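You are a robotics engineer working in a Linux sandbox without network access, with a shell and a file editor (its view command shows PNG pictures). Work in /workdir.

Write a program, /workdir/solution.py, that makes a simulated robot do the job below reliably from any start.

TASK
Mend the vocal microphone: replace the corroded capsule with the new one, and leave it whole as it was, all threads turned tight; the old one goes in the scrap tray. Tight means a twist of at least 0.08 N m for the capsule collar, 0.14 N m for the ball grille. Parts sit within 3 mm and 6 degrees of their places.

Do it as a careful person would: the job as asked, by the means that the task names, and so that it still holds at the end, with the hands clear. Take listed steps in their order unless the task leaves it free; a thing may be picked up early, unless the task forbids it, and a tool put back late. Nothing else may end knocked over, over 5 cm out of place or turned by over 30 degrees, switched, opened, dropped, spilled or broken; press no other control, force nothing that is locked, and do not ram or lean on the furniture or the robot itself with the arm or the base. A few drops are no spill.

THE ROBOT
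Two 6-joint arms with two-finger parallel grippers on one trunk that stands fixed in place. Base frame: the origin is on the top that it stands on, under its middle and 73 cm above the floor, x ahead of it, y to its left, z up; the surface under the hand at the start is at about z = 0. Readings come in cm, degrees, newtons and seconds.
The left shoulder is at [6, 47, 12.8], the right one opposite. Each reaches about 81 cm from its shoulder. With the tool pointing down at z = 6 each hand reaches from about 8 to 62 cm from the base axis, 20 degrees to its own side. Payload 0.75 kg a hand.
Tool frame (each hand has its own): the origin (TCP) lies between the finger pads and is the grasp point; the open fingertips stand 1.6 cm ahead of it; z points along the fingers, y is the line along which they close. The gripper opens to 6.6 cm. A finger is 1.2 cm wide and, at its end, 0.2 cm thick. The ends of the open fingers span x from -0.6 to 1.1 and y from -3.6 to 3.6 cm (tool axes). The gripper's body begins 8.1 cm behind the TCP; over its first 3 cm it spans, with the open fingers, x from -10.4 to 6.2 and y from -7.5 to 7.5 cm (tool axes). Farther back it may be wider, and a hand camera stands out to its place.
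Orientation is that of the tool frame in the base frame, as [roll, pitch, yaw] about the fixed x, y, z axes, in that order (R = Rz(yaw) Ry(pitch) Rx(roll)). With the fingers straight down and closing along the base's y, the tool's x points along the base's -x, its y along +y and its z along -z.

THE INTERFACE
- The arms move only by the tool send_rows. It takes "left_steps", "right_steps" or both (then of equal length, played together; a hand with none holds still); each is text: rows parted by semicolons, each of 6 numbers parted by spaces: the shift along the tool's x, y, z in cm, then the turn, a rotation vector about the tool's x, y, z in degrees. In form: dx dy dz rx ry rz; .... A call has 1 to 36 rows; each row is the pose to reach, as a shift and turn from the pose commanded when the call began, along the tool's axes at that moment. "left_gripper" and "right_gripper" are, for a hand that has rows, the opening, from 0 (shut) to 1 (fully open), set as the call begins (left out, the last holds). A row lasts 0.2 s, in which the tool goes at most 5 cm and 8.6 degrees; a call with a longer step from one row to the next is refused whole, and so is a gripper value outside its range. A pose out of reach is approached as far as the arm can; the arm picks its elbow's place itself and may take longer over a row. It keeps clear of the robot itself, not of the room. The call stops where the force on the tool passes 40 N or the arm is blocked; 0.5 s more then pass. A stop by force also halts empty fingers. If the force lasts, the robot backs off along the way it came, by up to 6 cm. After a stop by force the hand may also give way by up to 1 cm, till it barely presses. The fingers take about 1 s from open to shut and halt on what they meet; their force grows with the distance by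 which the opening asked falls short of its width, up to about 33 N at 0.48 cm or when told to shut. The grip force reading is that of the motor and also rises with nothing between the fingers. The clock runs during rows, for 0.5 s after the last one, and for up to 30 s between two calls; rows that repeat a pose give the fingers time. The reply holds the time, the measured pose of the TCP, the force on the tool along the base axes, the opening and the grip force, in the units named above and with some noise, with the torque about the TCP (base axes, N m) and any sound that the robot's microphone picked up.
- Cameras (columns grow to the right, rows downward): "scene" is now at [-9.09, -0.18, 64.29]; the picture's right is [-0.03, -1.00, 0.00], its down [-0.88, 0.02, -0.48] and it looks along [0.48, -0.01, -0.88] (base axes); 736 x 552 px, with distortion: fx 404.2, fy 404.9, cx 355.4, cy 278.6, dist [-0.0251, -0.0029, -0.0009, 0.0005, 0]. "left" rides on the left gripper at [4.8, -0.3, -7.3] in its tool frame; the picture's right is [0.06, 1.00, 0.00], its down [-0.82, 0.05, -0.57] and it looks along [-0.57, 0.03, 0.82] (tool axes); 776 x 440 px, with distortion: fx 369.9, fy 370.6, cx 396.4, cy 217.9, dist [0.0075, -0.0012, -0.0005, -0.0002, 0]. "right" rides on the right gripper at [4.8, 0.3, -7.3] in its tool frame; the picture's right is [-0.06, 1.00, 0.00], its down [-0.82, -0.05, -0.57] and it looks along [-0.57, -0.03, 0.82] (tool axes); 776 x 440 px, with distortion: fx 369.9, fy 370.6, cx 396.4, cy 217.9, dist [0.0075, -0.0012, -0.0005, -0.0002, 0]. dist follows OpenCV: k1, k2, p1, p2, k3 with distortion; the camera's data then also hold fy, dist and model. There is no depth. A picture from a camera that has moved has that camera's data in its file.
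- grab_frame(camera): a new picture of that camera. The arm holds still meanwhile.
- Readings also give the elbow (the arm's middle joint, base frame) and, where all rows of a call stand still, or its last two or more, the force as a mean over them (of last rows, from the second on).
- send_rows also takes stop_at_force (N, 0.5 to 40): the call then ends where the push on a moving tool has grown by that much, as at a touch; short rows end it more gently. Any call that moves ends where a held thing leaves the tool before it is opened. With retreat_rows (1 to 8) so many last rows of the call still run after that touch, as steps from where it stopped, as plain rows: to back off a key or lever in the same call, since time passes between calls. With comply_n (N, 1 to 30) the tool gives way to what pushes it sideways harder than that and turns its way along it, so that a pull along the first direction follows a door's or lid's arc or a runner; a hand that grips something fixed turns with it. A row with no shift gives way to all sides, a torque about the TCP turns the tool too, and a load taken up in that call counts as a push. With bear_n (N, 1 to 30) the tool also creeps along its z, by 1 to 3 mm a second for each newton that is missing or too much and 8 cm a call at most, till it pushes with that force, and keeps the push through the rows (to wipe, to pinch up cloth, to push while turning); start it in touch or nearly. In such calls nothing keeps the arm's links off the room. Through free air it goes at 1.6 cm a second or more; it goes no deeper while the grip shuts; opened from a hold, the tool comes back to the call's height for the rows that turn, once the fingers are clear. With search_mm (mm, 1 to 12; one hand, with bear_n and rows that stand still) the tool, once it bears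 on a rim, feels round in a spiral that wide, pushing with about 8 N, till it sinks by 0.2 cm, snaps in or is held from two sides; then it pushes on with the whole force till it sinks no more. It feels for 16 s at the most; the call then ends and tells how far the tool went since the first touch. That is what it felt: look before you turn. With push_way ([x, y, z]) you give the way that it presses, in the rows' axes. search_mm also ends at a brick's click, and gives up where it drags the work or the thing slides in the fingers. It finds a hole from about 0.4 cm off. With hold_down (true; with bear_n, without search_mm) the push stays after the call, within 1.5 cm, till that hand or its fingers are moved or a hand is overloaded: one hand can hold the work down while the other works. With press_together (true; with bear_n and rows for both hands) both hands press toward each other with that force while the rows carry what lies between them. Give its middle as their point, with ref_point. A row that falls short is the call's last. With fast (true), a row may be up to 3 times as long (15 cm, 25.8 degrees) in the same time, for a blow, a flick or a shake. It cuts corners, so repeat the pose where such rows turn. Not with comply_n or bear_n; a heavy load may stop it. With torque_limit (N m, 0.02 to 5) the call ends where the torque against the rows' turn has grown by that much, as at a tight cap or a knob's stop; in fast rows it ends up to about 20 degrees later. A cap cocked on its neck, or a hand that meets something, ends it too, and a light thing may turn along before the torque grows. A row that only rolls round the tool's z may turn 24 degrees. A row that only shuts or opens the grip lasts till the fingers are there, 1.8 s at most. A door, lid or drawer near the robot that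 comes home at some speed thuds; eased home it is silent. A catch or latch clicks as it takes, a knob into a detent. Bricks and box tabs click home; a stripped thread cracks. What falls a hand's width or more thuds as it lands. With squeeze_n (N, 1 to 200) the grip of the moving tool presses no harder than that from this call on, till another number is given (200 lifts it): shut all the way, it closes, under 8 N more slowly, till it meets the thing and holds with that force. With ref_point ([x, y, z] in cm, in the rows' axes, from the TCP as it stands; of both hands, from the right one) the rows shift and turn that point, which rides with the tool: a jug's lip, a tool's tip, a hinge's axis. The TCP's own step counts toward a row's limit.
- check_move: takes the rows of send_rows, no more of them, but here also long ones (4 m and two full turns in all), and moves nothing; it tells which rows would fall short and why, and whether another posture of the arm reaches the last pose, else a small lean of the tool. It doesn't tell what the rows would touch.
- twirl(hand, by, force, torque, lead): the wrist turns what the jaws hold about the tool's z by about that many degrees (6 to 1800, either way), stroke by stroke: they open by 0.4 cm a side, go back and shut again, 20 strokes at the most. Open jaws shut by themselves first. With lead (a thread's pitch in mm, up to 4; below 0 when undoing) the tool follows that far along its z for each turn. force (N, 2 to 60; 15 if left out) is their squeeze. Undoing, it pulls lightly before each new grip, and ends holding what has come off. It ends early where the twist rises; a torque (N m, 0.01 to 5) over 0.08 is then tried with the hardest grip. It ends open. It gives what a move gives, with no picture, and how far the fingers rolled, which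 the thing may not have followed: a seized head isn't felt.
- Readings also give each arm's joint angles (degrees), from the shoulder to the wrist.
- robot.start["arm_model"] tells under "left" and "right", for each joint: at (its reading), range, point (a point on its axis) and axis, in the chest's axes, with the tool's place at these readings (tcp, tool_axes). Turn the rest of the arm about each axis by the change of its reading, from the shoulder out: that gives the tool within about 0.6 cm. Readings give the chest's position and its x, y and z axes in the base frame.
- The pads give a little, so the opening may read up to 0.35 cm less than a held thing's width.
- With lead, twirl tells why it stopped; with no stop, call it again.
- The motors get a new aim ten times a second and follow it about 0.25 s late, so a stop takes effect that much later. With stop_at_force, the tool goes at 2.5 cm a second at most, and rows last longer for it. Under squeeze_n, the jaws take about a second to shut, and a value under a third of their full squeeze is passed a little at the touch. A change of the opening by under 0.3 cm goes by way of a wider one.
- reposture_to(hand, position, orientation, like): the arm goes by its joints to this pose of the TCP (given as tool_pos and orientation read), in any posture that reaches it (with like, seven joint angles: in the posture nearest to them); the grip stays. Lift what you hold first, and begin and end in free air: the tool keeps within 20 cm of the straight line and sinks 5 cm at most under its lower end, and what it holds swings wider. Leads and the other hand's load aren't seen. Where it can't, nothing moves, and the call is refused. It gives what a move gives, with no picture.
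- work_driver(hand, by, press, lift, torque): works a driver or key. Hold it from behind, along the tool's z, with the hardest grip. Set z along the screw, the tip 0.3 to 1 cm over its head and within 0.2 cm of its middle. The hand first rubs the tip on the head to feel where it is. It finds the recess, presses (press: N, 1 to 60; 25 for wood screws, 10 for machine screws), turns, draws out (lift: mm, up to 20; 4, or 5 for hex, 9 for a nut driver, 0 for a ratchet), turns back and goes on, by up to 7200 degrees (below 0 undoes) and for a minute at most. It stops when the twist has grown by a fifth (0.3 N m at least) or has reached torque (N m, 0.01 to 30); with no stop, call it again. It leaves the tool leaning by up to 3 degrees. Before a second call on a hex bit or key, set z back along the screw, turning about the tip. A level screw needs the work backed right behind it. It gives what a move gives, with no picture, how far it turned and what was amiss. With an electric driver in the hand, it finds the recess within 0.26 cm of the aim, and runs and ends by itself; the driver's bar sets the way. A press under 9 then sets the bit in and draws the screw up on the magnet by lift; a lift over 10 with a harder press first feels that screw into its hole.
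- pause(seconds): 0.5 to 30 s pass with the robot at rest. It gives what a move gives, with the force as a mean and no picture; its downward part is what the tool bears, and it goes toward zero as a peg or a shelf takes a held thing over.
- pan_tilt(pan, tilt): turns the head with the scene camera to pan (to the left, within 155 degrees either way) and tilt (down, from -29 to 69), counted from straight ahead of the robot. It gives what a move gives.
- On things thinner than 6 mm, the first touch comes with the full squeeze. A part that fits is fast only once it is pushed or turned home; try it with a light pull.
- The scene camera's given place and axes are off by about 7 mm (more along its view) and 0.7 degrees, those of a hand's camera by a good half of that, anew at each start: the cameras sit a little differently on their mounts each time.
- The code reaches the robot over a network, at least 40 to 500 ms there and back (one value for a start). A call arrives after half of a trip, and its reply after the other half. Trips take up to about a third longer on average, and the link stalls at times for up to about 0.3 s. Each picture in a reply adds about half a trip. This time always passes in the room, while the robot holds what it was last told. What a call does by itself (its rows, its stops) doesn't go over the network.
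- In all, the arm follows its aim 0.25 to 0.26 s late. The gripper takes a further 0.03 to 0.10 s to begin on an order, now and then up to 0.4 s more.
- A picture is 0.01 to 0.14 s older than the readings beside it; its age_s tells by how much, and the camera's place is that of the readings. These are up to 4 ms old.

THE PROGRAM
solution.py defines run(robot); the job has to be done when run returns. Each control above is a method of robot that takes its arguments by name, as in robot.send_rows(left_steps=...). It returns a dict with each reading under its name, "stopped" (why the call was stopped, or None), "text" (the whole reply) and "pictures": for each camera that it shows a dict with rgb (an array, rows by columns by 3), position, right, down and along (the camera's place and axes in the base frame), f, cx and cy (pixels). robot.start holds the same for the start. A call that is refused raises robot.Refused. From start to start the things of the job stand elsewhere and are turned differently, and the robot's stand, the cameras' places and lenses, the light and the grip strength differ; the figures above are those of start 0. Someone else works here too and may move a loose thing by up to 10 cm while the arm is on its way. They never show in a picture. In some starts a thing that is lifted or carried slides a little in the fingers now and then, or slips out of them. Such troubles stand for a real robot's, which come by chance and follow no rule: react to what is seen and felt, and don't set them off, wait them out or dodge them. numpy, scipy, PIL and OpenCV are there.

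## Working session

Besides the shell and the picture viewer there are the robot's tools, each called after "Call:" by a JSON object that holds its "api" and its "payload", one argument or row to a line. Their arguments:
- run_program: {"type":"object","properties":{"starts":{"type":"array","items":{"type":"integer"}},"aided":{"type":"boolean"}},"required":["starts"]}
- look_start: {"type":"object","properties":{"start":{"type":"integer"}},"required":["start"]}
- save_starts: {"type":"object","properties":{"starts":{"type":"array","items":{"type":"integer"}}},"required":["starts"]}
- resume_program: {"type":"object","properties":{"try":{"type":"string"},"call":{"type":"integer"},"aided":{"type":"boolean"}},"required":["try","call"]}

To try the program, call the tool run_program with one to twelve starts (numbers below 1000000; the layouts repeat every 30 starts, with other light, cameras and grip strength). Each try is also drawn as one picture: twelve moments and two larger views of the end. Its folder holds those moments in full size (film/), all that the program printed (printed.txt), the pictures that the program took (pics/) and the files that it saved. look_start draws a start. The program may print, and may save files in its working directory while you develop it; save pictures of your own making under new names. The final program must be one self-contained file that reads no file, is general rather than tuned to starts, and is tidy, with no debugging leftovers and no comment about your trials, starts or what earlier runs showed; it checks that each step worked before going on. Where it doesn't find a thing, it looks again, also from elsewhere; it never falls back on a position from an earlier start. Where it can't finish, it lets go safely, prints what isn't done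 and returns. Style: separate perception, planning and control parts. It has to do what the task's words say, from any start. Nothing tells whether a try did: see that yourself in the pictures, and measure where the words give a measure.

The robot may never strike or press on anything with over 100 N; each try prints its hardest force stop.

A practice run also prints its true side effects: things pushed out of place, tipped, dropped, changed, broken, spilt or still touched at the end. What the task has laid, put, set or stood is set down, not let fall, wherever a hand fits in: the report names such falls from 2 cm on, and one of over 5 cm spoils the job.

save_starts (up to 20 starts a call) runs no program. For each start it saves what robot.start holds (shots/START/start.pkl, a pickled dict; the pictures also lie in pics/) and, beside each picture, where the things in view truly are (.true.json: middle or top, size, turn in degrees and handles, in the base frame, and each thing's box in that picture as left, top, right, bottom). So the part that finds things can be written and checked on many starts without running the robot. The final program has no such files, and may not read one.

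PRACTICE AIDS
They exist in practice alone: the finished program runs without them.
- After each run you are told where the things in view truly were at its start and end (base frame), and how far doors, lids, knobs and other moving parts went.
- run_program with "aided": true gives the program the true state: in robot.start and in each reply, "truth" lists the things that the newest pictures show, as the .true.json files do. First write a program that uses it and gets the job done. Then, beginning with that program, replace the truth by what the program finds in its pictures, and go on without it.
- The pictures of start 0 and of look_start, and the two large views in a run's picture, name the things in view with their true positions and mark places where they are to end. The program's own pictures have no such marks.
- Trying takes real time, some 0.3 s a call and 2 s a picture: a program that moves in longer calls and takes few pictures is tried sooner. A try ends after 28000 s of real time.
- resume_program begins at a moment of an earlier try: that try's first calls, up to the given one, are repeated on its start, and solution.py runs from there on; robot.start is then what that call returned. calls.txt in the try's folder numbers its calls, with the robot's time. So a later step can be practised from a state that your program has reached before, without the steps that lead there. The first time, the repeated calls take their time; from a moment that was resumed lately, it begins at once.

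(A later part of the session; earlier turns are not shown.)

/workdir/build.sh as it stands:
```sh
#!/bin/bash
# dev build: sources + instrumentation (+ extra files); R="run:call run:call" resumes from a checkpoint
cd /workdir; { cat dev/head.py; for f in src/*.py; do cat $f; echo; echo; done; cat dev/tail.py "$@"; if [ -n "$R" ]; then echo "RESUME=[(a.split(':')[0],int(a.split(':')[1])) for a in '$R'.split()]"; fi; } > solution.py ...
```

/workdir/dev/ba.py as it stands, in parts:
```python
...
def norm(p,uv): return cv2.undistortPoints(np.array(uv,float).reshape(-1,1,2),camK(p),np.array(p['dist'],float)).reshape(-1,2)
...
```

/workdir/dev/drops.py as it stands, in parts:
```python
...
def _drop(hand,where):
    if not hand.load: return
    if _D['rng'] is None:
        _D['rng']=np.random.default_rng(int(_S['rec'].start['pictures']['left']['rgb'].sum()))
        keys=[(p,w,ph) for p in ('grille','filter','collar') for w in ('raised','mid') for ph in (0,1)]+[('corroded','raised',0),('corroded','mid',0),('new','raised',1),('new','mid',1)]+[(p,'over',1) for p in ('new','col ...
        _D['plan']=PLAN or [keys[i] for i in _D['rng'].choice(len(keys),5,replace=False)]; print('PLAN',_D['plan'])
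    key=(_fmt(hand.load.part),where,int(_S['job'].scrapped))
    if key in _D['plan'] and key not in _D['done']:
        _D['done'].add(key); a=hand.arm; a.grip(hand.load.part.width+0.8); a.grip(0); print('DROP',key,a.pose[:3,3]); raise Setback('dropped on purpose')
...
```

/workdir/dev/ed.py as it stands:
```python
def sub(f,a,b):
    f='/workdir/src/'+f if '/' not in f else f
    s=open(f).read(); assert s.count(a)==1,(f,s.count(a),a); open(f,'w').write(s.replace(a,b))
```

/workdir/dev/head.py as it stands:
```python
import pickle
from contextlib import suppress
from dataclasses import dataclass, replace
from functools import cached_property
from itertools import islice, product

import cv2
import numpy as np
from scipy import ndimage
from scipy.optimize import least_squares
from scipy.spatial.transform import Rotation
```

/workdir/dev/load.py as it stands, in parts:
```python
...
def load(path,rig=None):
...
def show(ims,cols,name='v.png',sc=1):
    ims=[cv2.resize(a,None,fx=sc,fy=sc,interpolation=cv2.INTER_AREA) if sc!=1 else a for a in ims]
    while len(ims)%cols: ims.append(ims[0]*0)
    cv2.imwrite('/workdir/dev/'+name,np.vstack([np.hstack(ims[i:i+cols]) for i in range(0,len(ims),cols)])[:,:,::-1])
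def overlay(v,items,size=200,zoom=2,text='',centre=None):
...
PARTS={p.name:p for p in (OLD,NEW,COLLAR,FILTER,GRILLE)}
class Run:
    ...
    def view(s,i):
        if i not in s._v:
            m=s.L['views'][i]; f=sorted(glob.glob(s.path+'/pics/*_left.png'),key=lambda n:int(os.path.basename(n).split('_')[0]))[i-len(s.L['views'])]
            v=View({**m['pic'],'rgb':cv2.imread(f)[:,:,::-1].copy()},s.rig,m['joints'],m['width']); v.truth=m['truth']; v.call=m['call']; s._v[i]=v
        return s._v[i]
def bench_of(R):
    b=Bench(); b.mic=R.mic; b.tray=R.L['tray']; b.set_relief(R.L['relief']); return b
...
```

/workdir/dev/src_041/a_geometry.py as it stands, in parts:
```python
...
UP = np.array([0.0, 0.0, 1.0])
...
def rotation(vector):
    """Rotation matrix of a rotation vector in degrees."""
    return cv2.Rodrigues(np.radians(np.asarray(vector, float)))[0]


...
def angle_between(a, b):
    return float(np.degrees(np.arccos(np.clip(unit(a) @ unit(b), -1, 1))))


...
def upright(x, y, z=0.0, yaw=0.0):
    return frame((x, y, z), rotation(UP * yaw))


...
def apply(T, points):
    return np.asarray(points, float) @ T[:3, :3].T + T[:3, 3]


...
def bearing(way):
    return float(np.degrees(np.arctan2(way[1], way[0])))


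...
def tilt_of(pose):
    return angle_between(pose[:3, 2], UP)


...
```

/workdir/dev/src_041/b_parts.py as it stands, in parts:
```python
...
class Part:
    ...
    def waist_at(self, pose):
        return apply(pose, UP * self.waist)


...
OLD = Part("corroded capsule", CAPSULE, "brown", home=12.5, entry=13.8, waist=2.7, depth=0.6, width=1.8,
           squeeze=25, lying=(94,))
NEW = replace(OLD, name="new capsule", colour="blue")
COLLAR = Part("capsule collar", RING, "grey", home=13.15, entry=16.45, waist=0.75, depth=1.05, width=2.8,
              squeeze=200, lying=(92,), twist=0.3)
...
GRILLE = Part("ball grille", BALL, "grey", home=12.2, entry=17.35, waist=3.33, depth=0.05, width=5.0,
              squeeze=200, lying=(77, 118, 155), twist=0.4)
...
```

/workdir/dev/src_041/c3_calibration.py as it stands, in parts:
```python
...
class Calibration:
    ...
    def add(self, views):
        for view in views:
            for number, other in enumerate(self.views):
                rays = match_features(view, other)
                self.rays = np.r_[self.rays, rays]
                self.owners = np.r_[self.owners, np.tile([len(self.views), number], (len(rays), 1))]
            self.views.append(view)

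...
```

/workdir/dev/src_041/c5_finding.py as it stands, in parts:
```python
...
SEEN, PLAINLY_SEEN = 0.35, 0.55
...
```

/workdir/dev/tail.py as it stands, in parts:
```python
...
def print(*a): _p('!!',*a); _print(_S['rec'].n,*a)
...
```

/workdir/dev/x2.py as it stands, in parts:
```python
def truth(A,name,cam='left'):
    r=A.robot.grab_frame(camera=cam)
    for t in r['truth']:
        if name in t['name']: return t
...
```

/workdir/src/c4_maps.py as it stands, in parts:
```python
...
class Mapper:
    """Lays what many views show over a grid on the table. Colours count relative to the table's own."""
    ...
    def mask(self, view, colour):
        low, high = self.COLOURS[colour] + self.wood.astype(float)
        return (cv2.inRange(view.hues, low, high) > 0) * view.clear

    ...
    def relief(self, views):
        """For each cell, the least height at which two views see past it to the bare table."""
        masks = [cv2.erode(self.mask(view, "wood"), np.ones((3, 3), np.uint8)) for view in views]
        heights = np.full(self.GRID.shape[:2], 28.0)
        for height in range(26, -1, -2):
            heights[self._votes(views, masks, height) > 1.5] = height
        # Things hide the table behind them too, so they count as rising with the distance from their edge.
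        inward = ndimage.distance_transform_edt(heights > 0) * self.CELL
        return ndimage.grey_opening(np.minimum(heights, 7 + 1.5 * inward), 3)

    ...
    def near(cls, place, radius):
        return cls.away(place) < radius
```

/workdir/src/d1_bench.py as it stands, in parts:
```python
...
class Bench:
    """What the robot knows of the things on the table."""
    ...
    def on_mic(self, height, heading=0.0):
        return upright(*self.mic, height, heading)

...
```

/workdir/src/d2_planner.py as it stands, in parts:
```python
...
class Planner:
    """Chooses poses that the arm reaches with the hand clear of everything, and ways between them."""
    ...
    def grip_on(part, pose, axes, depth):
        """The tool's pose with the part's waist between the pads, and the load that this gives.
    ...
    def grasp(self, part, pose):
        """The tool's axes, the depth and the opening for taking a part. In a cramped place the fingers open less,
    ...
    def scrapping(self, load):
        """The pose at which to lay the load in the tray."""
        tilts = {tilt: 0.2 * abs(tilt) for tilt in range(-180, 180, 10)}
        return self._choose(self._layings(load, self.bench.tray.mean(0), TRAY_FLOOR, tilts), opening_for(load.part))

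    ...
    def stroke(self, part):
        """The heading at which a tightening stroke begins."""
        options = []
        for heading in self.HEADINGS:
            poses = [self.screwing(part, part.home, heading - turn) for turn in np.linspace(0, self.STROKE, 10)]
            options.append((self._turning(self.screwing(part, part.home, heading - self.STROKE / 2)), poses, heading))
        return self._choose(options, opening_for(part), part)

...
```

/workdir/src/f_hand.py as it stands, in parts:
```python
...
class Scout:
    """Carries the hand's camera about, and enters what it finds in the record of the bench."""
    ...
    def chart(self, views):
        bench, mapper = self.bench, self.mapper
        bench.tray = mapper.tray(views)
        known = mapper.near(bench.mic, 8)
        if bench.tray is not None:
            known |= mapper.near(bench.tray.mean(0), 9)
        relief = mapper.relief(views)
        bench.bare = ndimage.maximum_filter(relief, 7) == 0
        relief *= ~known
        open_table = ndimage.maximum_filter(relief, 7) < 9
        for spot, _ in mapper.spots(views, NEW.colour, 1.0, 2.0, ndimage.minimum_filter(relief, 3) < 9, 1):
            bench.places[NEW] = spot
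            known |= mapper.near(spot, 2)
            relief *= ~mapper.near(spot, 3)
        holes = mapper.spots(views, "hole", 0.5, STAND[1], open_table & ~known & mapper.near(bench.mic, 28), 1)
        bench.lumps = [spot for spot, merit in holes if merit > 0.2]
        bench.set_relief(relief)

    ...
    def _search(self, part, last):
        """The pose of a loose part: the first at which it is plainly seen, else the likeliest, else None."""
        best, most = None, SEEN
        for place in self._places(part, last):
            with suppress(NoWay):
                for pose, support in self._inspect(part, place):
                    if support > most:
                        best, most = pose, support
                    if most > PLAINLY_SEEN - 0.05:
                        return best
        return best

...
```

```bash
cd /workdir; grep -l "in the way" runs/0[34]*/printed.txt; sed -n '/^ 421/,/^ 450/p' runs/047_start602/trace.txt | cut -c1-200; cat > /tmp/t.py <<'E'
exec(open('/workdir/dev/load.py').read())
R=Run('runs/047_start602'); b=bench_of(R); Pl=Planner(R.rig,b)
print([v['truth']['microphone leaflet'] for v in R.L['views'] if 'microphone leaflet' in v['truth']][0])
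for l in R.L['log']:
    if 420<=l[0]<=432: print(l[0],l[3],l[4],l[5],l[6],l[9])
ims=[R.view(i).rgb for i,v in enumerate(R.L['views']) if 420<=v['call']<=432 or v['call']==252]
a=cv2.resize((b.relief/28*255).astype(np.uint8)[::-1,::-1],None,fx=3,fy=3,interpolation=cv2.INTER_NEAREST); z=np.zeros((440,776,3),np.uint8); z[:a.shape[0],:a.shape[1]]=a[...,None]
show(ims+[z],3,'v.png',.6)
i=np.argmin(abs(Mapper.GRID[:,0,0]-30))
print('x   ',Mapper.GRID[i:i+34:2,0,0])
for y in range(24,-26,-4): print(y,b.relief[i:i+34:2,int((y+42)*2)].astype(int))
E
python3 /tmp/t.py
```

```text
runs/047_start602/printed.txt
 421   find_again collar [37.92 27.96 -0.  ]z[0. 0. 1.] sup 0.01  0.2s
 421 !! Setback: the capsule collar isn't where it was
 421 recover
 424 find collar
 424  _inspect collar [38.26 27.65]
 430   spots collar 3 [] true [30.73 26.36]
 436  spots collar 3 [array([10.5, 24.5]), array([31., 26.]), array([13.5, -4. ])] true [30.73 26.36]
 436  _inspect collar [10.5 24.5]
 442   spots collar 3 [] true [30.73 26.36]
 442  _inspect collar [31. 26.]
 448   spots collar 3 [array([31. , 26.5])] true [30.73 26.36]
 448   find_resting collar [31.03 26.03  0.04]z[0. 0. 1.] sup 0.69 err[ 0.3  -0.34 -0.01] tilt 0/0 3.7s
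 448 take collar
 448  pick collar [31.03 26.03  0.04]z[0. 0. 1.]
 450   find_again collar [31.05 26.04  0.05]z[0. 0. 1.] sup 0.69 err[ 0.32 -0.32 -0.01] tilt 0/0 0.1s
{'name': 'microphone leaflet', 'centre': [41.1, -2.4, 13.3], 'size': [42.0, 19.3, 26.5], 'yaw': -91.0, 'tilt': 0, 'foot_top_z': [0.0, 26.5]}
420 [37.78, 27.59, 8.07] [-179.4, -1.7, 148.4] [31.1, 9.8, 0.0, 106.6, 0.6, 65.3, -0.8] [1.0, -0.9, 1.2] None
422 [37.74, 27.59, 7.99] [-179.4, -1.7, 148.4] [31.1, 9.8, 0.0, 106.7, 0.6, 65.3, -0.8] [0.3, -0.9, 2.0] None
423 [37.73, 27.6, 7.97] [-179.4, -1.8, 148.4] [31.1, 9.8, 0.0, 106.7, 0.6, 65.3, -0.8] [0.2, -1.0, 3.7] None
424 [37.72, 27.6, 7.95] [-179.4, -1.8, 148.4] [31.1, 9.8, 0.0, 106.7, 0.6, 65.3, -0.8] [-0.5, -0.2, 2.5] None
425 [33.9, 30.0, 10.33] [-179.9, -2.0, 148.5] [31.3, 0.3, 0.0, 114.4, 0.1, 67.4, -0.3] [5.5, -3.4, -0.9] None
427 [41.38, 30.32, 10.5] [-178.1, 1.1, 28.4] [25.4, 11.4, 0.0, 99.2, -0.3, 71.5, -126.2] [-1.9, 1.0, -0.1] None
429 [37.19, 23.78, 10.55] [178.6, 0.8, -106.9] [36.8, 10.6, 0.0, 100.3, -0.3, 70.7, 110.0] [7.0, -5.4, -0.1] None
431 [30.3, 31.95, 18.35] [179.6, -2.1, 148.9] [32.0, -11.7, 0.0, 111.5, -0.4, 82.3, 0.9] [5.0, -2.9, 0.9] None
x    [30. 31. 32. 33. 34. 35. 36. 37. 38. 39. 40. 41. 42. 43. 44. 45. 46.]
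24 [0 0 0 0 0 0 0 0 0 0 0 0 0 0 0 0 0]
20 [0 0 0 0 0 0 0 0 0 0 0 0 0 0 0 0 0]
16 [ 0  0  0  8 10 11 11 11 11 11 11 10 10 10 10  8  8]
12 [ 0  0  0  8 10 11 12  6 16 17 17 16 16 16 16 16 16]
8 [ 0  0  0  8 10 11 13 14 16 17 19 20 22 22 21 19 18]
4 [ 0  0  0  8 10 11 13 14 16 17 19 20 22 23 23 23 22]
0 [ 0  0  0  8 10 11 13 14 16 17 19 20 22 23 25 26 27]
-4 [ 0  0  7  9 10 12 13 15 16 18 19 21 22 23 25 26 28]
-8 [ 0  0  7  9 10 12 13 15 16 14 14 14 12 12 25 27 28]
-12 [ 0  0  7  9 10 12 13 15 16 18 19 21 22 24 25 27 28]
-16 [ 0  0  7  9 10 12 13 15 16 18 19 21 22 24 25 27 28]
-20 [ 0  0  8 10 11 13 14 15 17 18 20 21 23 24 25 26 27]
-24 [ 0  0  7  8  8  8 13 14 16 17 19 19 19 20 20 21 22]
```

View /workdir/dev/v.png

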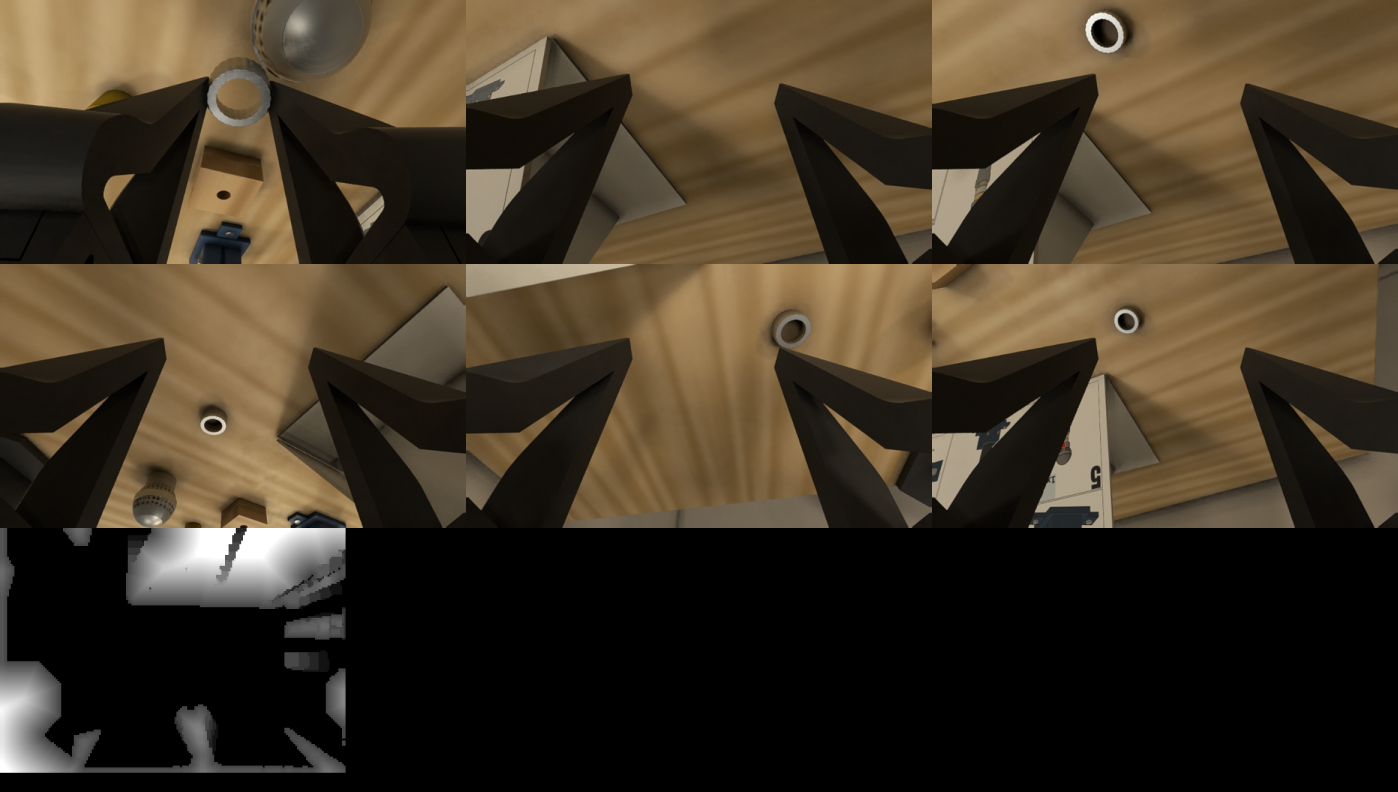

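```bash
cd /workdir; cat > solution.py <<'E'
import numpy as np
def run(robot):
    for i in range(9):
        r=robot.send_rows(left_steps="0 0 0.35 0 0 0"); print(r['left_tool_pos'],r['left_orientation'],r['left_ft_force'],r['left_ft_torque'],r['left_joint angles'],r['left_elbow'],r['stopped'])
        if r['left_ft_force'][2]>25: break
    robot.grab_frame(camera='scene')
E
```

```text
(no output)
```

Call:
{"api": "resume_program", "payload": {
  "try": "047_start602",
  "call": 253,
  "aided": true
}}

```text
start 602: the program ran to its end; ended at 371 s after 10 calls; force stops 0; side effects: vocal collar is still touched; vocal grille is still touched; picture: runs/048_start602/film.png
truly, at the start (base frame, cm): new capsule middle [27.3, 12.2, 2.0], turned 9.0 degrees; ball grille middle [19.8, 0.0, 15.1], turned -90.0 degrees; scrap tray top [17.7, -14.0, 0.4], turned -90.0 degrees; extra long block middle [40.8, -35.5, 5.3], turned -91.0 degrees; diffuser leaflet middle [56.7, -52.0, 13.3], turned -90.0 degrees; microphone leaflet middle [41.1, -2.4, 13.3], turned -91.0 degrees; capsule stand middle [16.8, 13.0, 1.3], turned -90.0 degrees; short block middle [32.8, -35.5, 1.5], turned -91.0 degrees; diffuser frame middle [27.3, -52.0, 1.6], turned -90.0 degrees; long block middle [24.8, -35.5, 4.0], turned -83.0 degrees; extra long block middle [32.8, -27.5, 5.3], turned -85.0 degrees; short block middle [40.8, -27.5, 1.5], turned -94.0 degrees; long block middle [24.8, -27.5, 4.0], turned -94.0 degrees; medium block middle [24.8, -68.5, 2.8], turned -99.0 degrees; short block middle [16.8, -35.5, 1.5], turned -83.0 degrees; scrap tray middle [17.7, -14.0, 1.4], turned -90.0 degrees
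truly, at the end (base frame, cm): pop filter middle [7.6, 17.0, 1.5], turned -105.0 degrees; new capsule middle [27.3, 12.2, 2.0], turned 9.0 degrees; ball grille middle [16.9, 27.3, 2.9], turned 11.0 degrees; corroded capsule middle [19.8, 0.0, 14.5], turned -90.0 degrees; scrap tray top [17.7, -14.0, 0.4], turned -90.0 degrees; capsule stand middle [16.8, 13.0, 1.3], turned -90.0 degrees; extra long block middle [40.8, -35.5, 5.3], turned -91.0 degrees; diffuser leaflet middle [56.7, -52.0, 13.3], turned -90.0 degrees; short block middle [32.8, -35.5, 1.5], turned -91.0 degrees; diffuser frame middle [27.3, -52.0, 1.6], turned -90.0 degrees; long block middle [24.8, -35.5, 4.0], turned -83.0 degrees; extra long block middle [32.8, -27.5, 5.3], turned -85.0 degrees; short block middle [40.8, -27.5, 1.5], turned -94.0 degrees; long block middle [24.8, -27.5, 4.0], turned -94.0 degrees; microphone leaflet middle [41.1, -2.4, 13.3], turned -91.0 degrees; scrap tray middle [17.7, -14.0, 1.4], turned -90.0 degrees
[15.13, 23.17, 5.65] [-179.7, -1.7, 103.2] [0.2, -0.8, 6.0] [0.22, 0.0, -0.01] [68.9, -7.6, 0.0, 133.8, 0.1, 55.6, -8.0] [6.67, 45.27, 43.41] None
[15.07, 22.97, 5.57] [-179.6, -1.2, 103.1] [-1.8, -2.0, 10.0] [0.3, 0.01, -0.04] [69.1, -7.5, 0.0, 133.8, 0.3, 55.0, -8.0] [6.67, 45.27, 43.41] None
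[15.05, 22.62, 5.49] [-179.7, -0.4, 102.9] [-1.1, -3.7, 15.2] [0.33, -0.11, -0.06] [69.4, -7.4, 0.0, 133.9, 0.3, 54.0, -8.0] [6.75, 45.21, 43.42] None
[15.0, 23.06, 4.72] [-179.5, -1.5, 103.1] [-1.1, -2.2, 5.1] [0.2, 0.01, 0.04] [69.2, -6.4, 0.0, 134.7, 0.3, 53.4, -7.9] [6.77, 44.57, 43.19] None
[15.01, 23.02, 4.39] [-179.5, -1.6, 103.0] [0.4, -1.6, 4.6] [0.16, 0.05, 0.01] [69.2, -5.8, 0.0, 134.9, 0.3, 52.6, -7.9] [6.82, 44.54, 43.32] None
[15.06, 22.92, 4.12] [-179.6, -1.2, 103.1] [-2.0, -3.4, 9.0] [0.2, -0.03, -0.02] [69.2, -5.5, 0.0, 135.1, 0.3, 51.6, -7.9] [7.09, 44.17, 43.54] None
[15.06, 22.76, 3.81] [-179.6, -0.9, 103.0] [-1.3, -3.6, 9.3] [0.23, -0.14, -0.03] [69.3, -4.9, 0.0, 135.3, 0.3, 50.6, -7.9] [7.31, 43.67, 43.23] None
[15.05, 22.67, 3.62] [-179.7, -0.6, 102.8] [-1.8, -5.2, 13.0] [0.33, -0.2, -0.04] [69.4, -4.7, 0.0, 135.5, 0.3, 49.9, -8.0] [7.41, 43.78, 43.21] None
[14.92, 23.17, 2.9] [-179.5, -1.7, 102.9] [0.8, -0.8, 2.8] [0.16, 0.08, 0.02] [69.3, -3.8, 0.0, 136.3, 0.3, 49.3, -8.1] [7.76, 43.21, 43.14] None
```

```bash
cd /workdir; cat > /tmp/t.py <<'E'
exec(open('/workdir/dev/load.py').read())
ims=[]
for f in sorted(glob.glob('runs/047*/log.pkl')):
    R=Run(os.path.dirname(f)); bare=None
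    for x in R.fits:
        p=PARTS[x['part']]
        if x['kind']=='spots':
            bare=x['bare']
            if not x['local'] and x['true'] and np.linalg.norm(x['spots'][0]-x['true'][0][:2])>2.5: print(f,x['part'],'spots',x['spots'],'true',x['true'][0],'mic',R.mic,{k:v[:2,3] for k,v in x['poses'].items()})
        if x['kind']=='find_resting':
            e=np.linalg.norm(apply(x['pose'],UP*p.shape.height/2)-x['true'][0]) if x['true'] else 99
            c=tuple(np.round((p.waist_at(x['pose'])[:2]-Mapper.GRID[0,0])*2).astype(int))
            if e>1 and x['support']>.25 or e<1 and x['support']<.5:
                print(f,x['part'],'%.2f'%x['support'],x['pose'][:3,3],tilt_of(x['pose']),'bare',bare[c],'mic',R.mic)
                ims+=[overlay(R.view(i),[(p.shape,x['pose'])],170,1.5,'%s %.2f'%(f[15:18],x['support'])) for i in x['views']]
show(ims,6)
E
python3 /tmp/t.py; sed -n 1,40p dev/t_chain.py
```

```text
runs/047_start600/log.pkl capsule collar spots [array([27. ,  1.5]), array([32., -5.]), array([  7., -11.])] true [32.14 -4.68  0.7 ] mic [20.41  0.07] {'ball grille': array([30.,  9.]), 'pop filter': array([29., 18.])}
runs/047_start600/log.pkl capsule collar 0.27 [25.38  2.08  2.55] 77.31279392230549 bare True mic [20.41  0.07]
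runs/047_start601/log.pkl capsule collar 0.43 [33.22  3.13  1.58] 68.0461920219148 bare False mic [15.9   5.49]
runs/047_start602/log.pkl capsule collar spots [array([10.5, 24.5]), array([31., 26.]), array([13.5, -4. ])] true [30.73 26.36  0.7 ] mic [20.18 -0.14] {'ball grille': array([24., 20.]), 'pop filter': array([ 8., 17.])}
runs/047_start603/log.pkl ball grille 0.49 [26.14 12.01 -0.09] 0.0 bare True mic [20.02  0.45]
runs/047_start605/log.pkl capsule collar spots [array([37.5, -4.5]), array([25., 19.]), array([42.5, 33. ])] true [24.87 18.98  0.7 ] mic [20.21  0.26] {'ball grille': array([33.,  3.]), 'pop filter': array([28., 11.])}
runs/047_start606/log.pkl capsule collar spots [array([ 19.5, -14.5]), array([22.5,  3. ]), array([36. , -0.5])] true [ 2.03 18.65  0.7 ] mic [16.07  5.75] {'ball grille': array([29.,  7.]), 'pop filter': array([27., 16.])}
runs/047_start606/log.pkl ball grille 0.49 [29.04  7.14 -0.18] 0.0 bare True mic [16.07  5.75]
runs/047_start607/log.pkl capsule collar spots [array([12.5, -3.5]), array([24., 19.]), array([48., 26.])] true [24.26 18.8   0.7 ] mic [18.58 -0.48] {'ball grille': array([31.,  3.]), 'pop filter': array([26., 11.])}
runs/047_start607/log.pkl capsule collar 0.42 [15.76 -1.4   0.43] 74.11634176511512 bare False mic [18.58 -0.48]
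runs/047_start611/log.pkl capsule collar spots [array([33.5, -0.5]), array([ 7., 26.]), array([ 21.5, -20. ])] true [ 7.05 25.81  0.7 ] mic [20.07 10.07] {'ball grille': array([ 9., 17.]), 'pop filter': array([27., 23.])}
exec(open('/workdir/dev/load.py').read())
R=Run('runs/'+sys.argv[1]); rng=np.random.default_rng(int(sys.argv[2]))
for part,k in ((NEW,0),(COLLAR,1),(FILTER,2),(GRILLE,3)):
  for tilt in (180,*part.lying):
    for trial in range(3):
        b=bench_of(R); b.stack=list(MENDED[:k]); P=Planner(R.rig,b); places=b.free_places(part); place=places[rng.integers(len(places))]
        pose=part.resting(place,0,rng.uniform(0,360),tilt); out=[]; t=time.process_time()
        for n in range(5):
            b.put(part,pose); g=P.grasp(part,pose)
            if g is None: out.append('NOGRASP'); break
            tool,load=P.grip_on(part,pose,*g[:2]); load.seen=True; b.take(part); out.append('s%.0f'%load.slant)
            if load.fit_to_mount and P.fitting(load) is not None: out.append('ok'); break
            pose=P.parking(load)
            if pose is None: out.append('NOPARK'); break
            out.append('t%.0f'%tilt_of(pose))
        print(part.name,tilt,place,out,'%.0fs'%(time.process_time()-t),flush=True)
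```

View /workdir/dev/v.png

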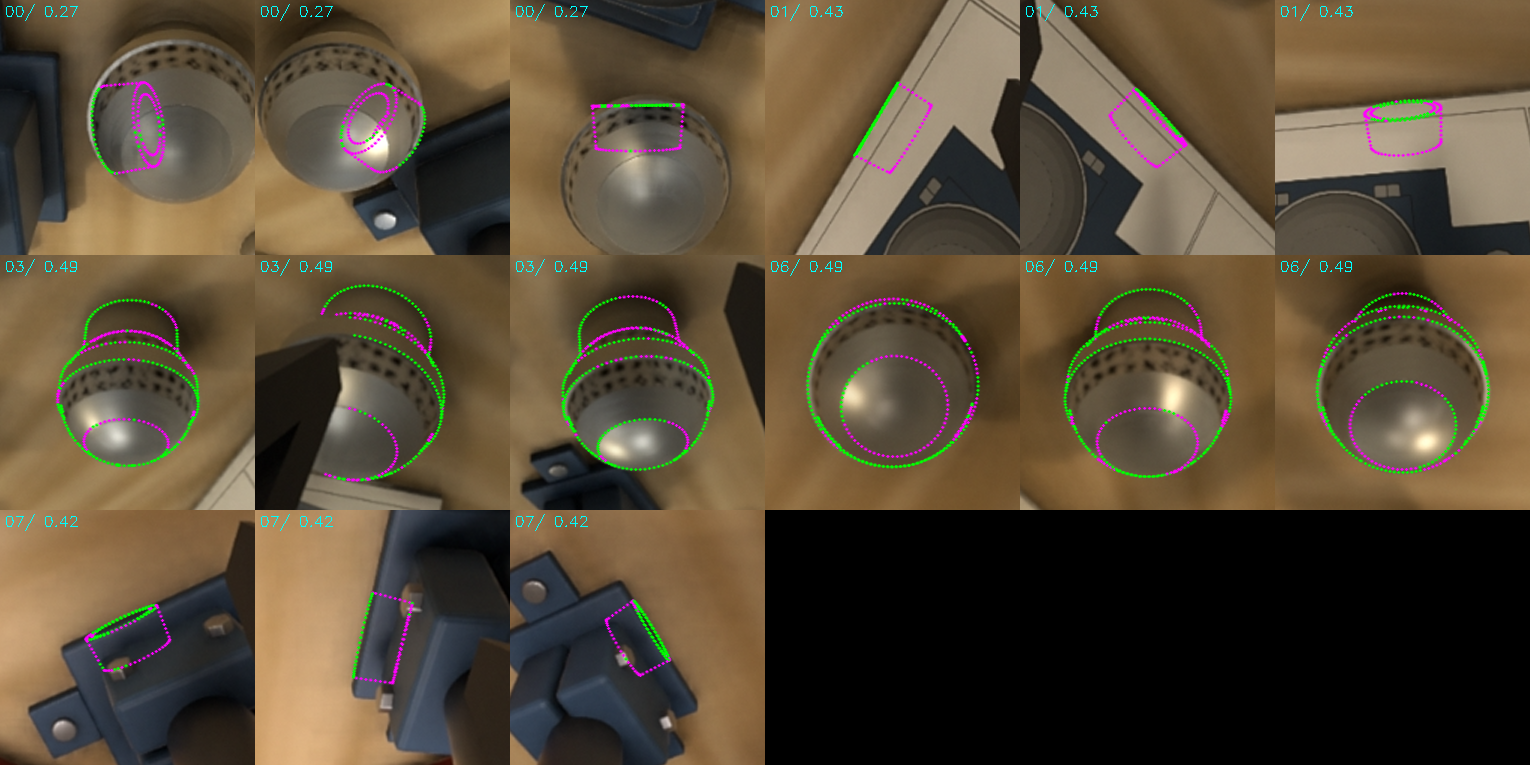

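```bash
cd /workdir; python3 - <<'E'
import cv2
a=cv2.imread('runs/047_start602/film/'+sorted(__import__('os').listdir('runs/047_start602/film'))[4]); print(a.shape,sorted(__import__('os').listdir('runs/047_start602/film')))
cv2.imwrite('dev/v.png',cv2.resize(a[:300,150:550],None,fx=3,fy=3,interpolation=cv2.INTER_CUBIC))
E
cat runs/047_start602/pics/000_scene.json
```

```text
(400, 640, 3) ['00_0s.png', '01_43s.png', '02_98s.png', '03_140s.png', '04_196s.png', '05_274s.png', '06_424s.png', '07_596s.png', '08_779s.png', '09_913s.png', '10_1099s.png', '11_1265s.png']
{"position": [-10.13, -0.82, 63.49], "right": [-0.1375, -0.9905, 0.0], "down": [-0.9213, 0.1279, -0.3673], "along": [0.3638, -0.0505, -0.9301], "f": 317.8, "cx": 355.4, "cy": 278.6, "fy": 318.3, "dist": [-0.0251, -0.0029, -0.0009, 0.0005, 0], "model": "radial", "age_s": 0.048}
```

View /workdir/dev/v.png

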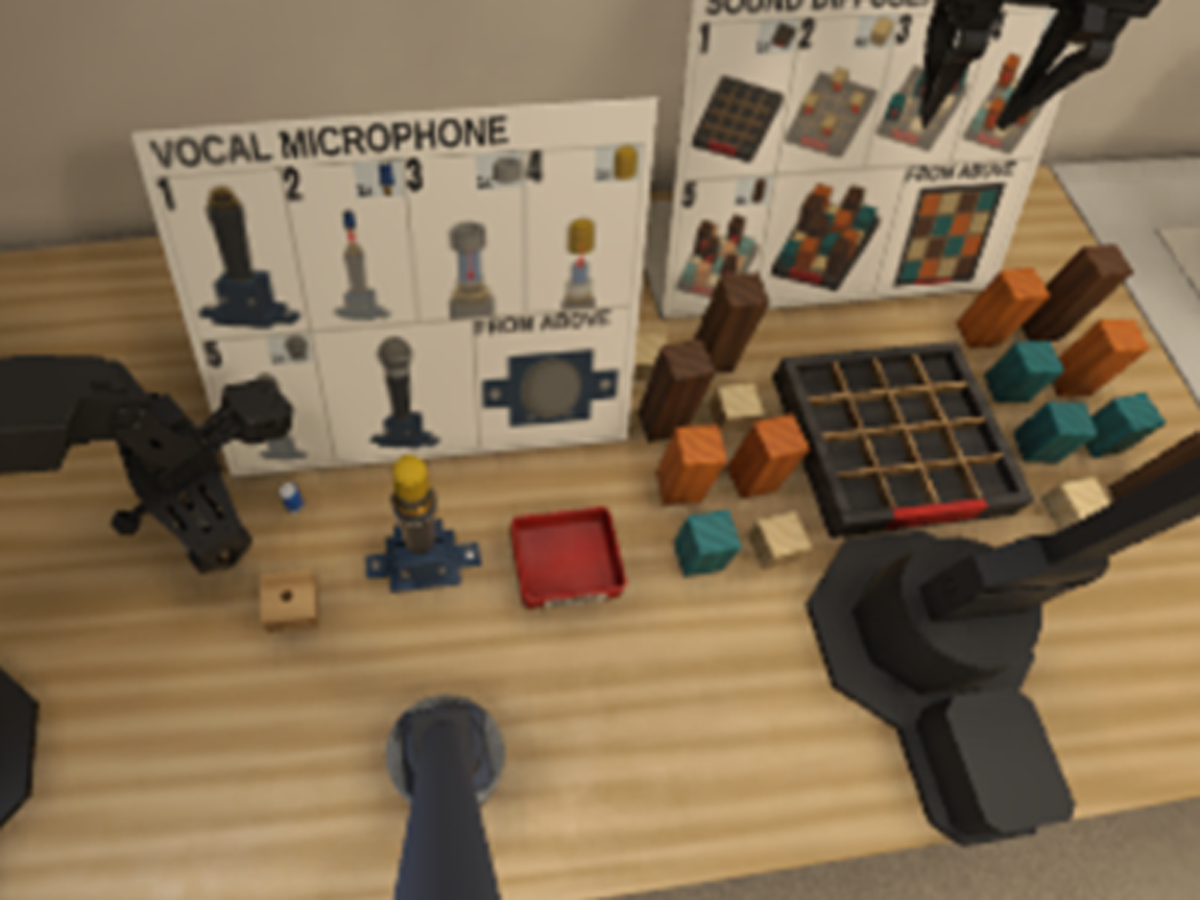

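```bash
cd /workdir; cat > /tmp/e1.py <<'E'
exec(open('/workdir/dev/ed.py').read())
sub('c4_maps.py','''        # Things hide the table behind them too, so they count as rising with the distance from their edge.
        inward = ndimage.distance_transform_edt(heights > 0) * self.CELL
''','''        # Things hide the table behind them too, so they count as rising with the distance from their edge;
        # but a card that faces the robot keeps its height out to its two ends.
        inward = ndimage.maximum_filter1d(ndimage.distance_transform_edt(heights > 0), 57, axis=1) * self.CELL
''')
sub('f_hand.py','''            known |= mapper.near(spot, 2)
''','''            known |= mapper.near(spot, 2)
            bench.bare |= mapper.near(spot, 2)
''')
sub('f_hand.py','''                    if support > most:
                        best, most = pose, support
                    if most > PLAINLY_SEEN - 0.05:
''','''                    # The edges of the things that have always been there lend some support to any outline.
                    support -= 0 if self.bench.bare[self.mapper.near(part.waist_at(pose), 1)].any() else 0.1
                    if support > most:
                        best, most = pose, support
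                    if most > SEEN + 0.1:
''')
E
python3 /tmp/e1.py; cat > dev/t_leaf.py <<'E'
exec(open('/workdir/dev/load.py').read())
class H: pass
seen=set()
for f in sorted(glob.glob('runs/047*/log.pkl')+glob.glob('runs/040*/log.pkl')+glob.glob('runs/03[6-9]*/log.pkl'))[::-1]:
    k=int(f.split('start')[1].split('/')[0])%30
    if k in seen or k%2!=int(sys.argv[1]): continue
    R=Run(os.path.dirname(f))
    if len(R.L['views'])<30 or R.L['views'][0]['call']>5: continue
    seen.add(k)
    views=[R.view(i) for i,v in enumerate(R.L['views']) if v['call']<=30]
    t=next(v.truth['microphone leaflet'] for v in views if 'microphone leaflet' in v.truth); m=next(v.truth['ball grille'] for v in views if 'ball grille' in v.truth)['centre']
    o=np.array([6,47.,0]); Rz=rotation(UP*(bearing(R.mic-o[:2])-bearing(np.array(m[:2])-o[:2])))
    u,w=np.meshgrid(np.linspace(0,.8,17),np.linspace(-21,21,43)); loc=np.c_[(u.ravel()-.5)*19.3,w.ravel(),u.ravel()*26.5]
    pts=(loc@rotation(UP*(t['yaw']+90)).T+[*t['centre'][:2],0]-o)@Rz.T+o; pts=pts[(pts[:,0]<52)&(pts[:,1]>0)]
    b=Bench(); b.mic=R.mic; h=H(); h.bench=b; h.arm=None; h.planner=Planner(R.rig,b); S=Scout(h); S.mapper=Mapper(views[:11]); S.chart(views)
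    def out(b): return ndimage.map_coordinates(b.field,((pts-[*Mapper.GRID[0,0],0])).T,order=1,mode='nearest').max()
    old=bench_of(R); res=[]
    for bb in (old,b):
        bb.lumps=b.lumps; bb.places=dict(b.places); P=Planner(R.rig,bb); r=[P.stroke(GRILLE)]; bb.stack=[OLD,COLLAR]; r.append(P.stroke(COLLAR)); bb.stack=[OLD]
        g=P.grasp(OLD,bb.on_mic(OLD.home)); tool,load=P.grip_on(OLD,bb.on_mic(OLD.home),*g[:2]); bb.stack=[]; s=P.scrapping(load); r.append(None if s is None else (round(tilt_of(s)),round(bearing(s[:3,1]))))
        g=P.grasp(NEW,upright(*b.places[NEW],0)); r.append(None if g is None else (round(angle_between(g[0][:,2],-UP)),round(bearing(g[0][:,1])),g[2]))
        res.append(r)
    print(k,'leaflet sticks out by: old %.1f new %.1f'%(out(old),out(b)),'same' if res[0]==res[1] else res,flush=True)
E
python3 dev/t_leaf.py 0 > /tmp/s0 2>&1 & python3 dev/t_leaf.py 1 > /tmp/s1 2>&1; wait; cat /tmp/s0 /tmp/s1
```

```text
10 leaflet sticks out by: old 8.0 new 3.5 same
8 leaflet sticks out by: old 5.2 new 0.9 same
6 leaflet sticks out by: old 7.3 new 1.2 [[15, 15, (20, 0), (0, 30, 3.6)], [15, 15, (10, 0), (0, 30, 3.6)]]
4 leaflet sticks out by: old 7.3 new 0.7 same
2 leaflet sticks out by: old 8.1 new 3.6 [[15, 15, (20, 15), (6, -60, 3.6)], [15, 15, (20, 15), (12, -60, 3.6)]]
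0 leaflet sticks out by: old 6.9 new 0.9 same
28 leaflet sticks out by: old 6.9 new 0.7 same
26 leaflet sticks out by: old 0.4 new 0.2 same
24 leaflet sticks out by: old 5.1 new 0.7 same
18 leaflet sticks out by: old 4.4 new 0.7 [[60, 60, (0, 15), (0, 0, 3.6)], [60, 60, (0, 45), (0, 0, 3.6)]]
14 leaflet sticks out by: old 7.1 new 0.7 same
12 leaflet sticks out by: old 2.5 new 0.5 same
11 leaflet sticks out by: old 4.6 new 0.5 same
9 leaflet sticks out by: old 6.8 new 0.5 same
7 leaflet sticks out by: old 3.2 new 1.3 [[15, 15, (20, -15), (0, 15, 3.6)], [15, 15, (20, 45), (0, 15, 3.6)]]
5 leaflet sticks out by: old 7.7 new 1.5 same
3 leaflet sticks out by: old 7.4 new 4.1 [[15, 15, (20, 30), (6, 60, 3.6)], [15, 15, (20, 30), (18, -15, 3.6)]]
1 leaflet sticks out by: old 6.2 new 0.6 same
23 leaflet sticks out by: old 6.3 new 1.0 same
19 leaflet sticks out by: old 0.5 new 0.5 same
13 leaflet sticks out by: old 6.6 new 0.5 same
```

```bash
cd /workdir; cat > /tmp/e1.py <<'E'
exec(open('/workdir/dev/ed.py').read())
sub('c4_maps.py','''        inward = ndimage.maximum_filter1d(ndimage.distance_transform_edt(heights > 0), 57, axis=1) * self.CELL
        return ndimage.grey_opening(np.minimum(heights, 7 + 1.5 * inward), 3)
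''','''        rise = 1.5 * ndimage.distance_transform_edt(heights > 0) * self.CELL
        most = np.maximum(7 + rise, 1 + ndimage.maximum_filter1d(rise, 57, axis=1))
        return ndimage.grey_opening(np.minimum(heights, most), 3)
''')
E
python3 /tmp/e1.py; python3 dev/t_leaf.py 0 > /tmp/s0 2>&1 & python3 dev/t_leaf.py 1 > /tmp/s1 2>&1; wait; cat /tmp/s0 /tmp/s1
cat > /tmp/t.py <<'E'
exec(open('/workdir/dev/load.py').read())
ims=[]
for r in ('047_start602','047_start603','047_start610'):
    R=Run('runs/'+r); views=[R.view(i) for i,v in enumerate(R.L['views']) if v['call']<=30]; M=Mapper(views[:11])
    a=cv2.resize((M.relief(views)/28*255).astype(np.uint8)[::-1,::-1],None,fx=3,fy=3,interpolation=cv2.INTER_NEAREST); z=np.zeros((440,776,3),np.uint8); z[:a.shape[0],:a.shape[1]]=a[...,None]; ims.append(z)
    for i in (0,8): v=views[i]; ims.append(np.where(M.mask(v,'wood')[...,None]>0,v.rgb//2+np.uint8([0,100,0]),v.rgb))
show(ims,3,sc=.6)
E
python3 /tmp/t.py
```

```text
10 leaflet sticks out by: old 8.0 new 4.0 same
8 leaflet sticks out by: old 5.2 new 0.9 same
6 leaflet sticks out by: old 7.3 new 2.0 [[15, 15, (20, 0), (0, 30, 3.6)], [15, 15, (10, 0), (0, 30, 3.6)]]
4 leaflet sticks out by: old 7.3 new 0.7 same
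2 leaflet sticks out by: old 8.1 new 3.8 same
0 leaflet sticks out by: old 6.9 new 0.9 same
28 leaflet sticks out by: old 6.9 new 0.7 same
26 leaflet sticks out by: old 0.4 new 0.2 same
24 leaflet sticks out by: old 5.1 new 0.7 same
18 leaflet sticks out by: old 4.4 new 0.7 same
14 leaflet sticks out by: old 7.1 new 0.8 same
12 leaflet sticks out by: old 2.5 new 0.5 same
11 leaflet sticks out by: old 4.6 new 0.5 same
9 leaflet sticks out by: old 6.8 new 0.5 same
7 leaflet sticks out by: old 3.2 new 1.3 [[15, 15, (20, -15), (0, 15, 3.6)], [15, 15, (20, 45), (0, 15, 3.6)]]
5 leaflet sticks out by: old 7.7 new 2.8 same
3 leaflet sticks out by: old 7.4 new 6.0 same
1 leaflet sticks out by: old 6.2 new 0.6 same
23 leaflet sticks out by: old 6.3 new 1.0 same
19 leaflet sticks out by: old 0.5 new 0.5 same
13 leaflet sticks out by: old 6.6 new 0.5 same
```

View /workdir/dev/v.png

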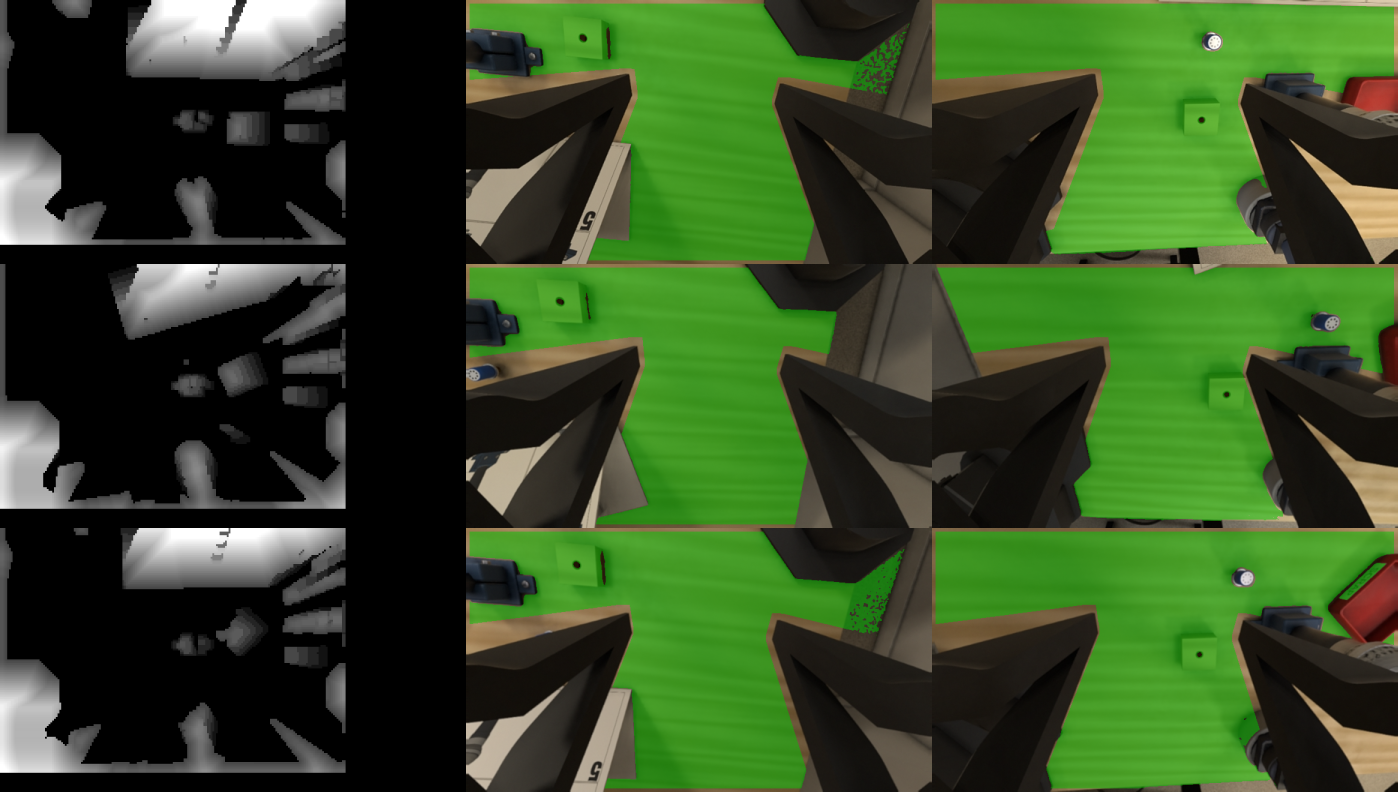

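```bash
cd /workdir; sed -e 's/if k in seen or k%2!=int(sys.argv\[1\]): continue/if k in seen or k not in (2,3,5,6,10): continue/' -e '/old=bench_of/,$d' dev/t_leaf.py > /tmp/t.py; cat >> /tmp/t.py <<'E'
    d=ndimage.map_coordinates(b.field,((pts-[*Mapper.GRID[0,0],0])).T,order=1,mode='nearest'); i=np.argsort(-d)[:4]
    print(k,t['centre'],t['yaw'],[(pts[j].round(0),d[j].round(1)) for j in i], 'x<42: %.1f'%d[pts[:,0]<42].max())
E
python3 /tmp/t.py
```

```text
10 [45.1, -1.8, 13.3] -89.0 [(array([51., 21., 21.]), np.float64(4.0)), (array([50., 21., 20.]), np.float64(3.3)), (array([51., 20., 21.]), np.float64(3.1)), (array([49., 21., 19.]), np.float64(3.1))] x<42: 0.9
6 [46.7, 9.6, 13.3] -76.0 [(array([48., 33., 21.]), np.float64(2.0)), (array([47., 32., 20.]), np.float64(1.7)), (array([46., 32., 19.]), np.float64(1.3)), (array([48., 32., 21.]), np.float64(1.3))] x<42: 0.6
5 [48.1, 10.2, 13.3] -70.0 [(array([46., 32., 21.]), np.float64(2.8)), (array([47., 31., 21.]), np.float64(2.8)), (array([47., 30., 21.]), np.float64(2.6)), (array([44., 31., 17.]), np.float64(2.6))] x<42: 2.0
3 [47.3, -0.1, 13.3] -74.0 [(array([47., 22., 21.]), np.float64(6.0)), (array([48., 21., 21.]), np.float64(5.1)), (array([46., 22., 20.]), np.float64(5.1)), (array([45., 21., 19.]), np.float64(4.4))] x<42: 1.3
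2 [41.1, -2.4, 13.3] -91.0 [(array([47., 19., 21.]), np.float64(3.8)), (array([46., 19., 20.]), np.float64(3.3)), (array([47., 18., 21.]), np.float64(2.9)), (array([46., 19., 19.]), np.float64(2.8))] x<42: 1.3
```

```bash
cd /workdir; sed -i "s/_D\['plan'\]=PLAN or \[keys\[i\] for i in _D\['rng'\].choice(len(keys),5,replace=False)\]/_D['plan']=PLAN or [keys[i] for i in _D['rng'].choice(len(keys),2,replace=False)]+[('corroded',str(_D['rng'].choice(['raised','mid'])),0)]/" dev/drops.py; grep -n "_D\['plan'\]=" dev/drops.py; ./build.sh dev/drops.py; awk 'length>120' src/*.py
```

```text
9:        _D['plan']=PLAN or [keys[i] for i in _D['rng'].choice(len(keys),2,replace=False)]+[('corroded',str(_D['rng'].choice(['raised','mid'])),0)]; print('PLAN',_D['plan'])
```

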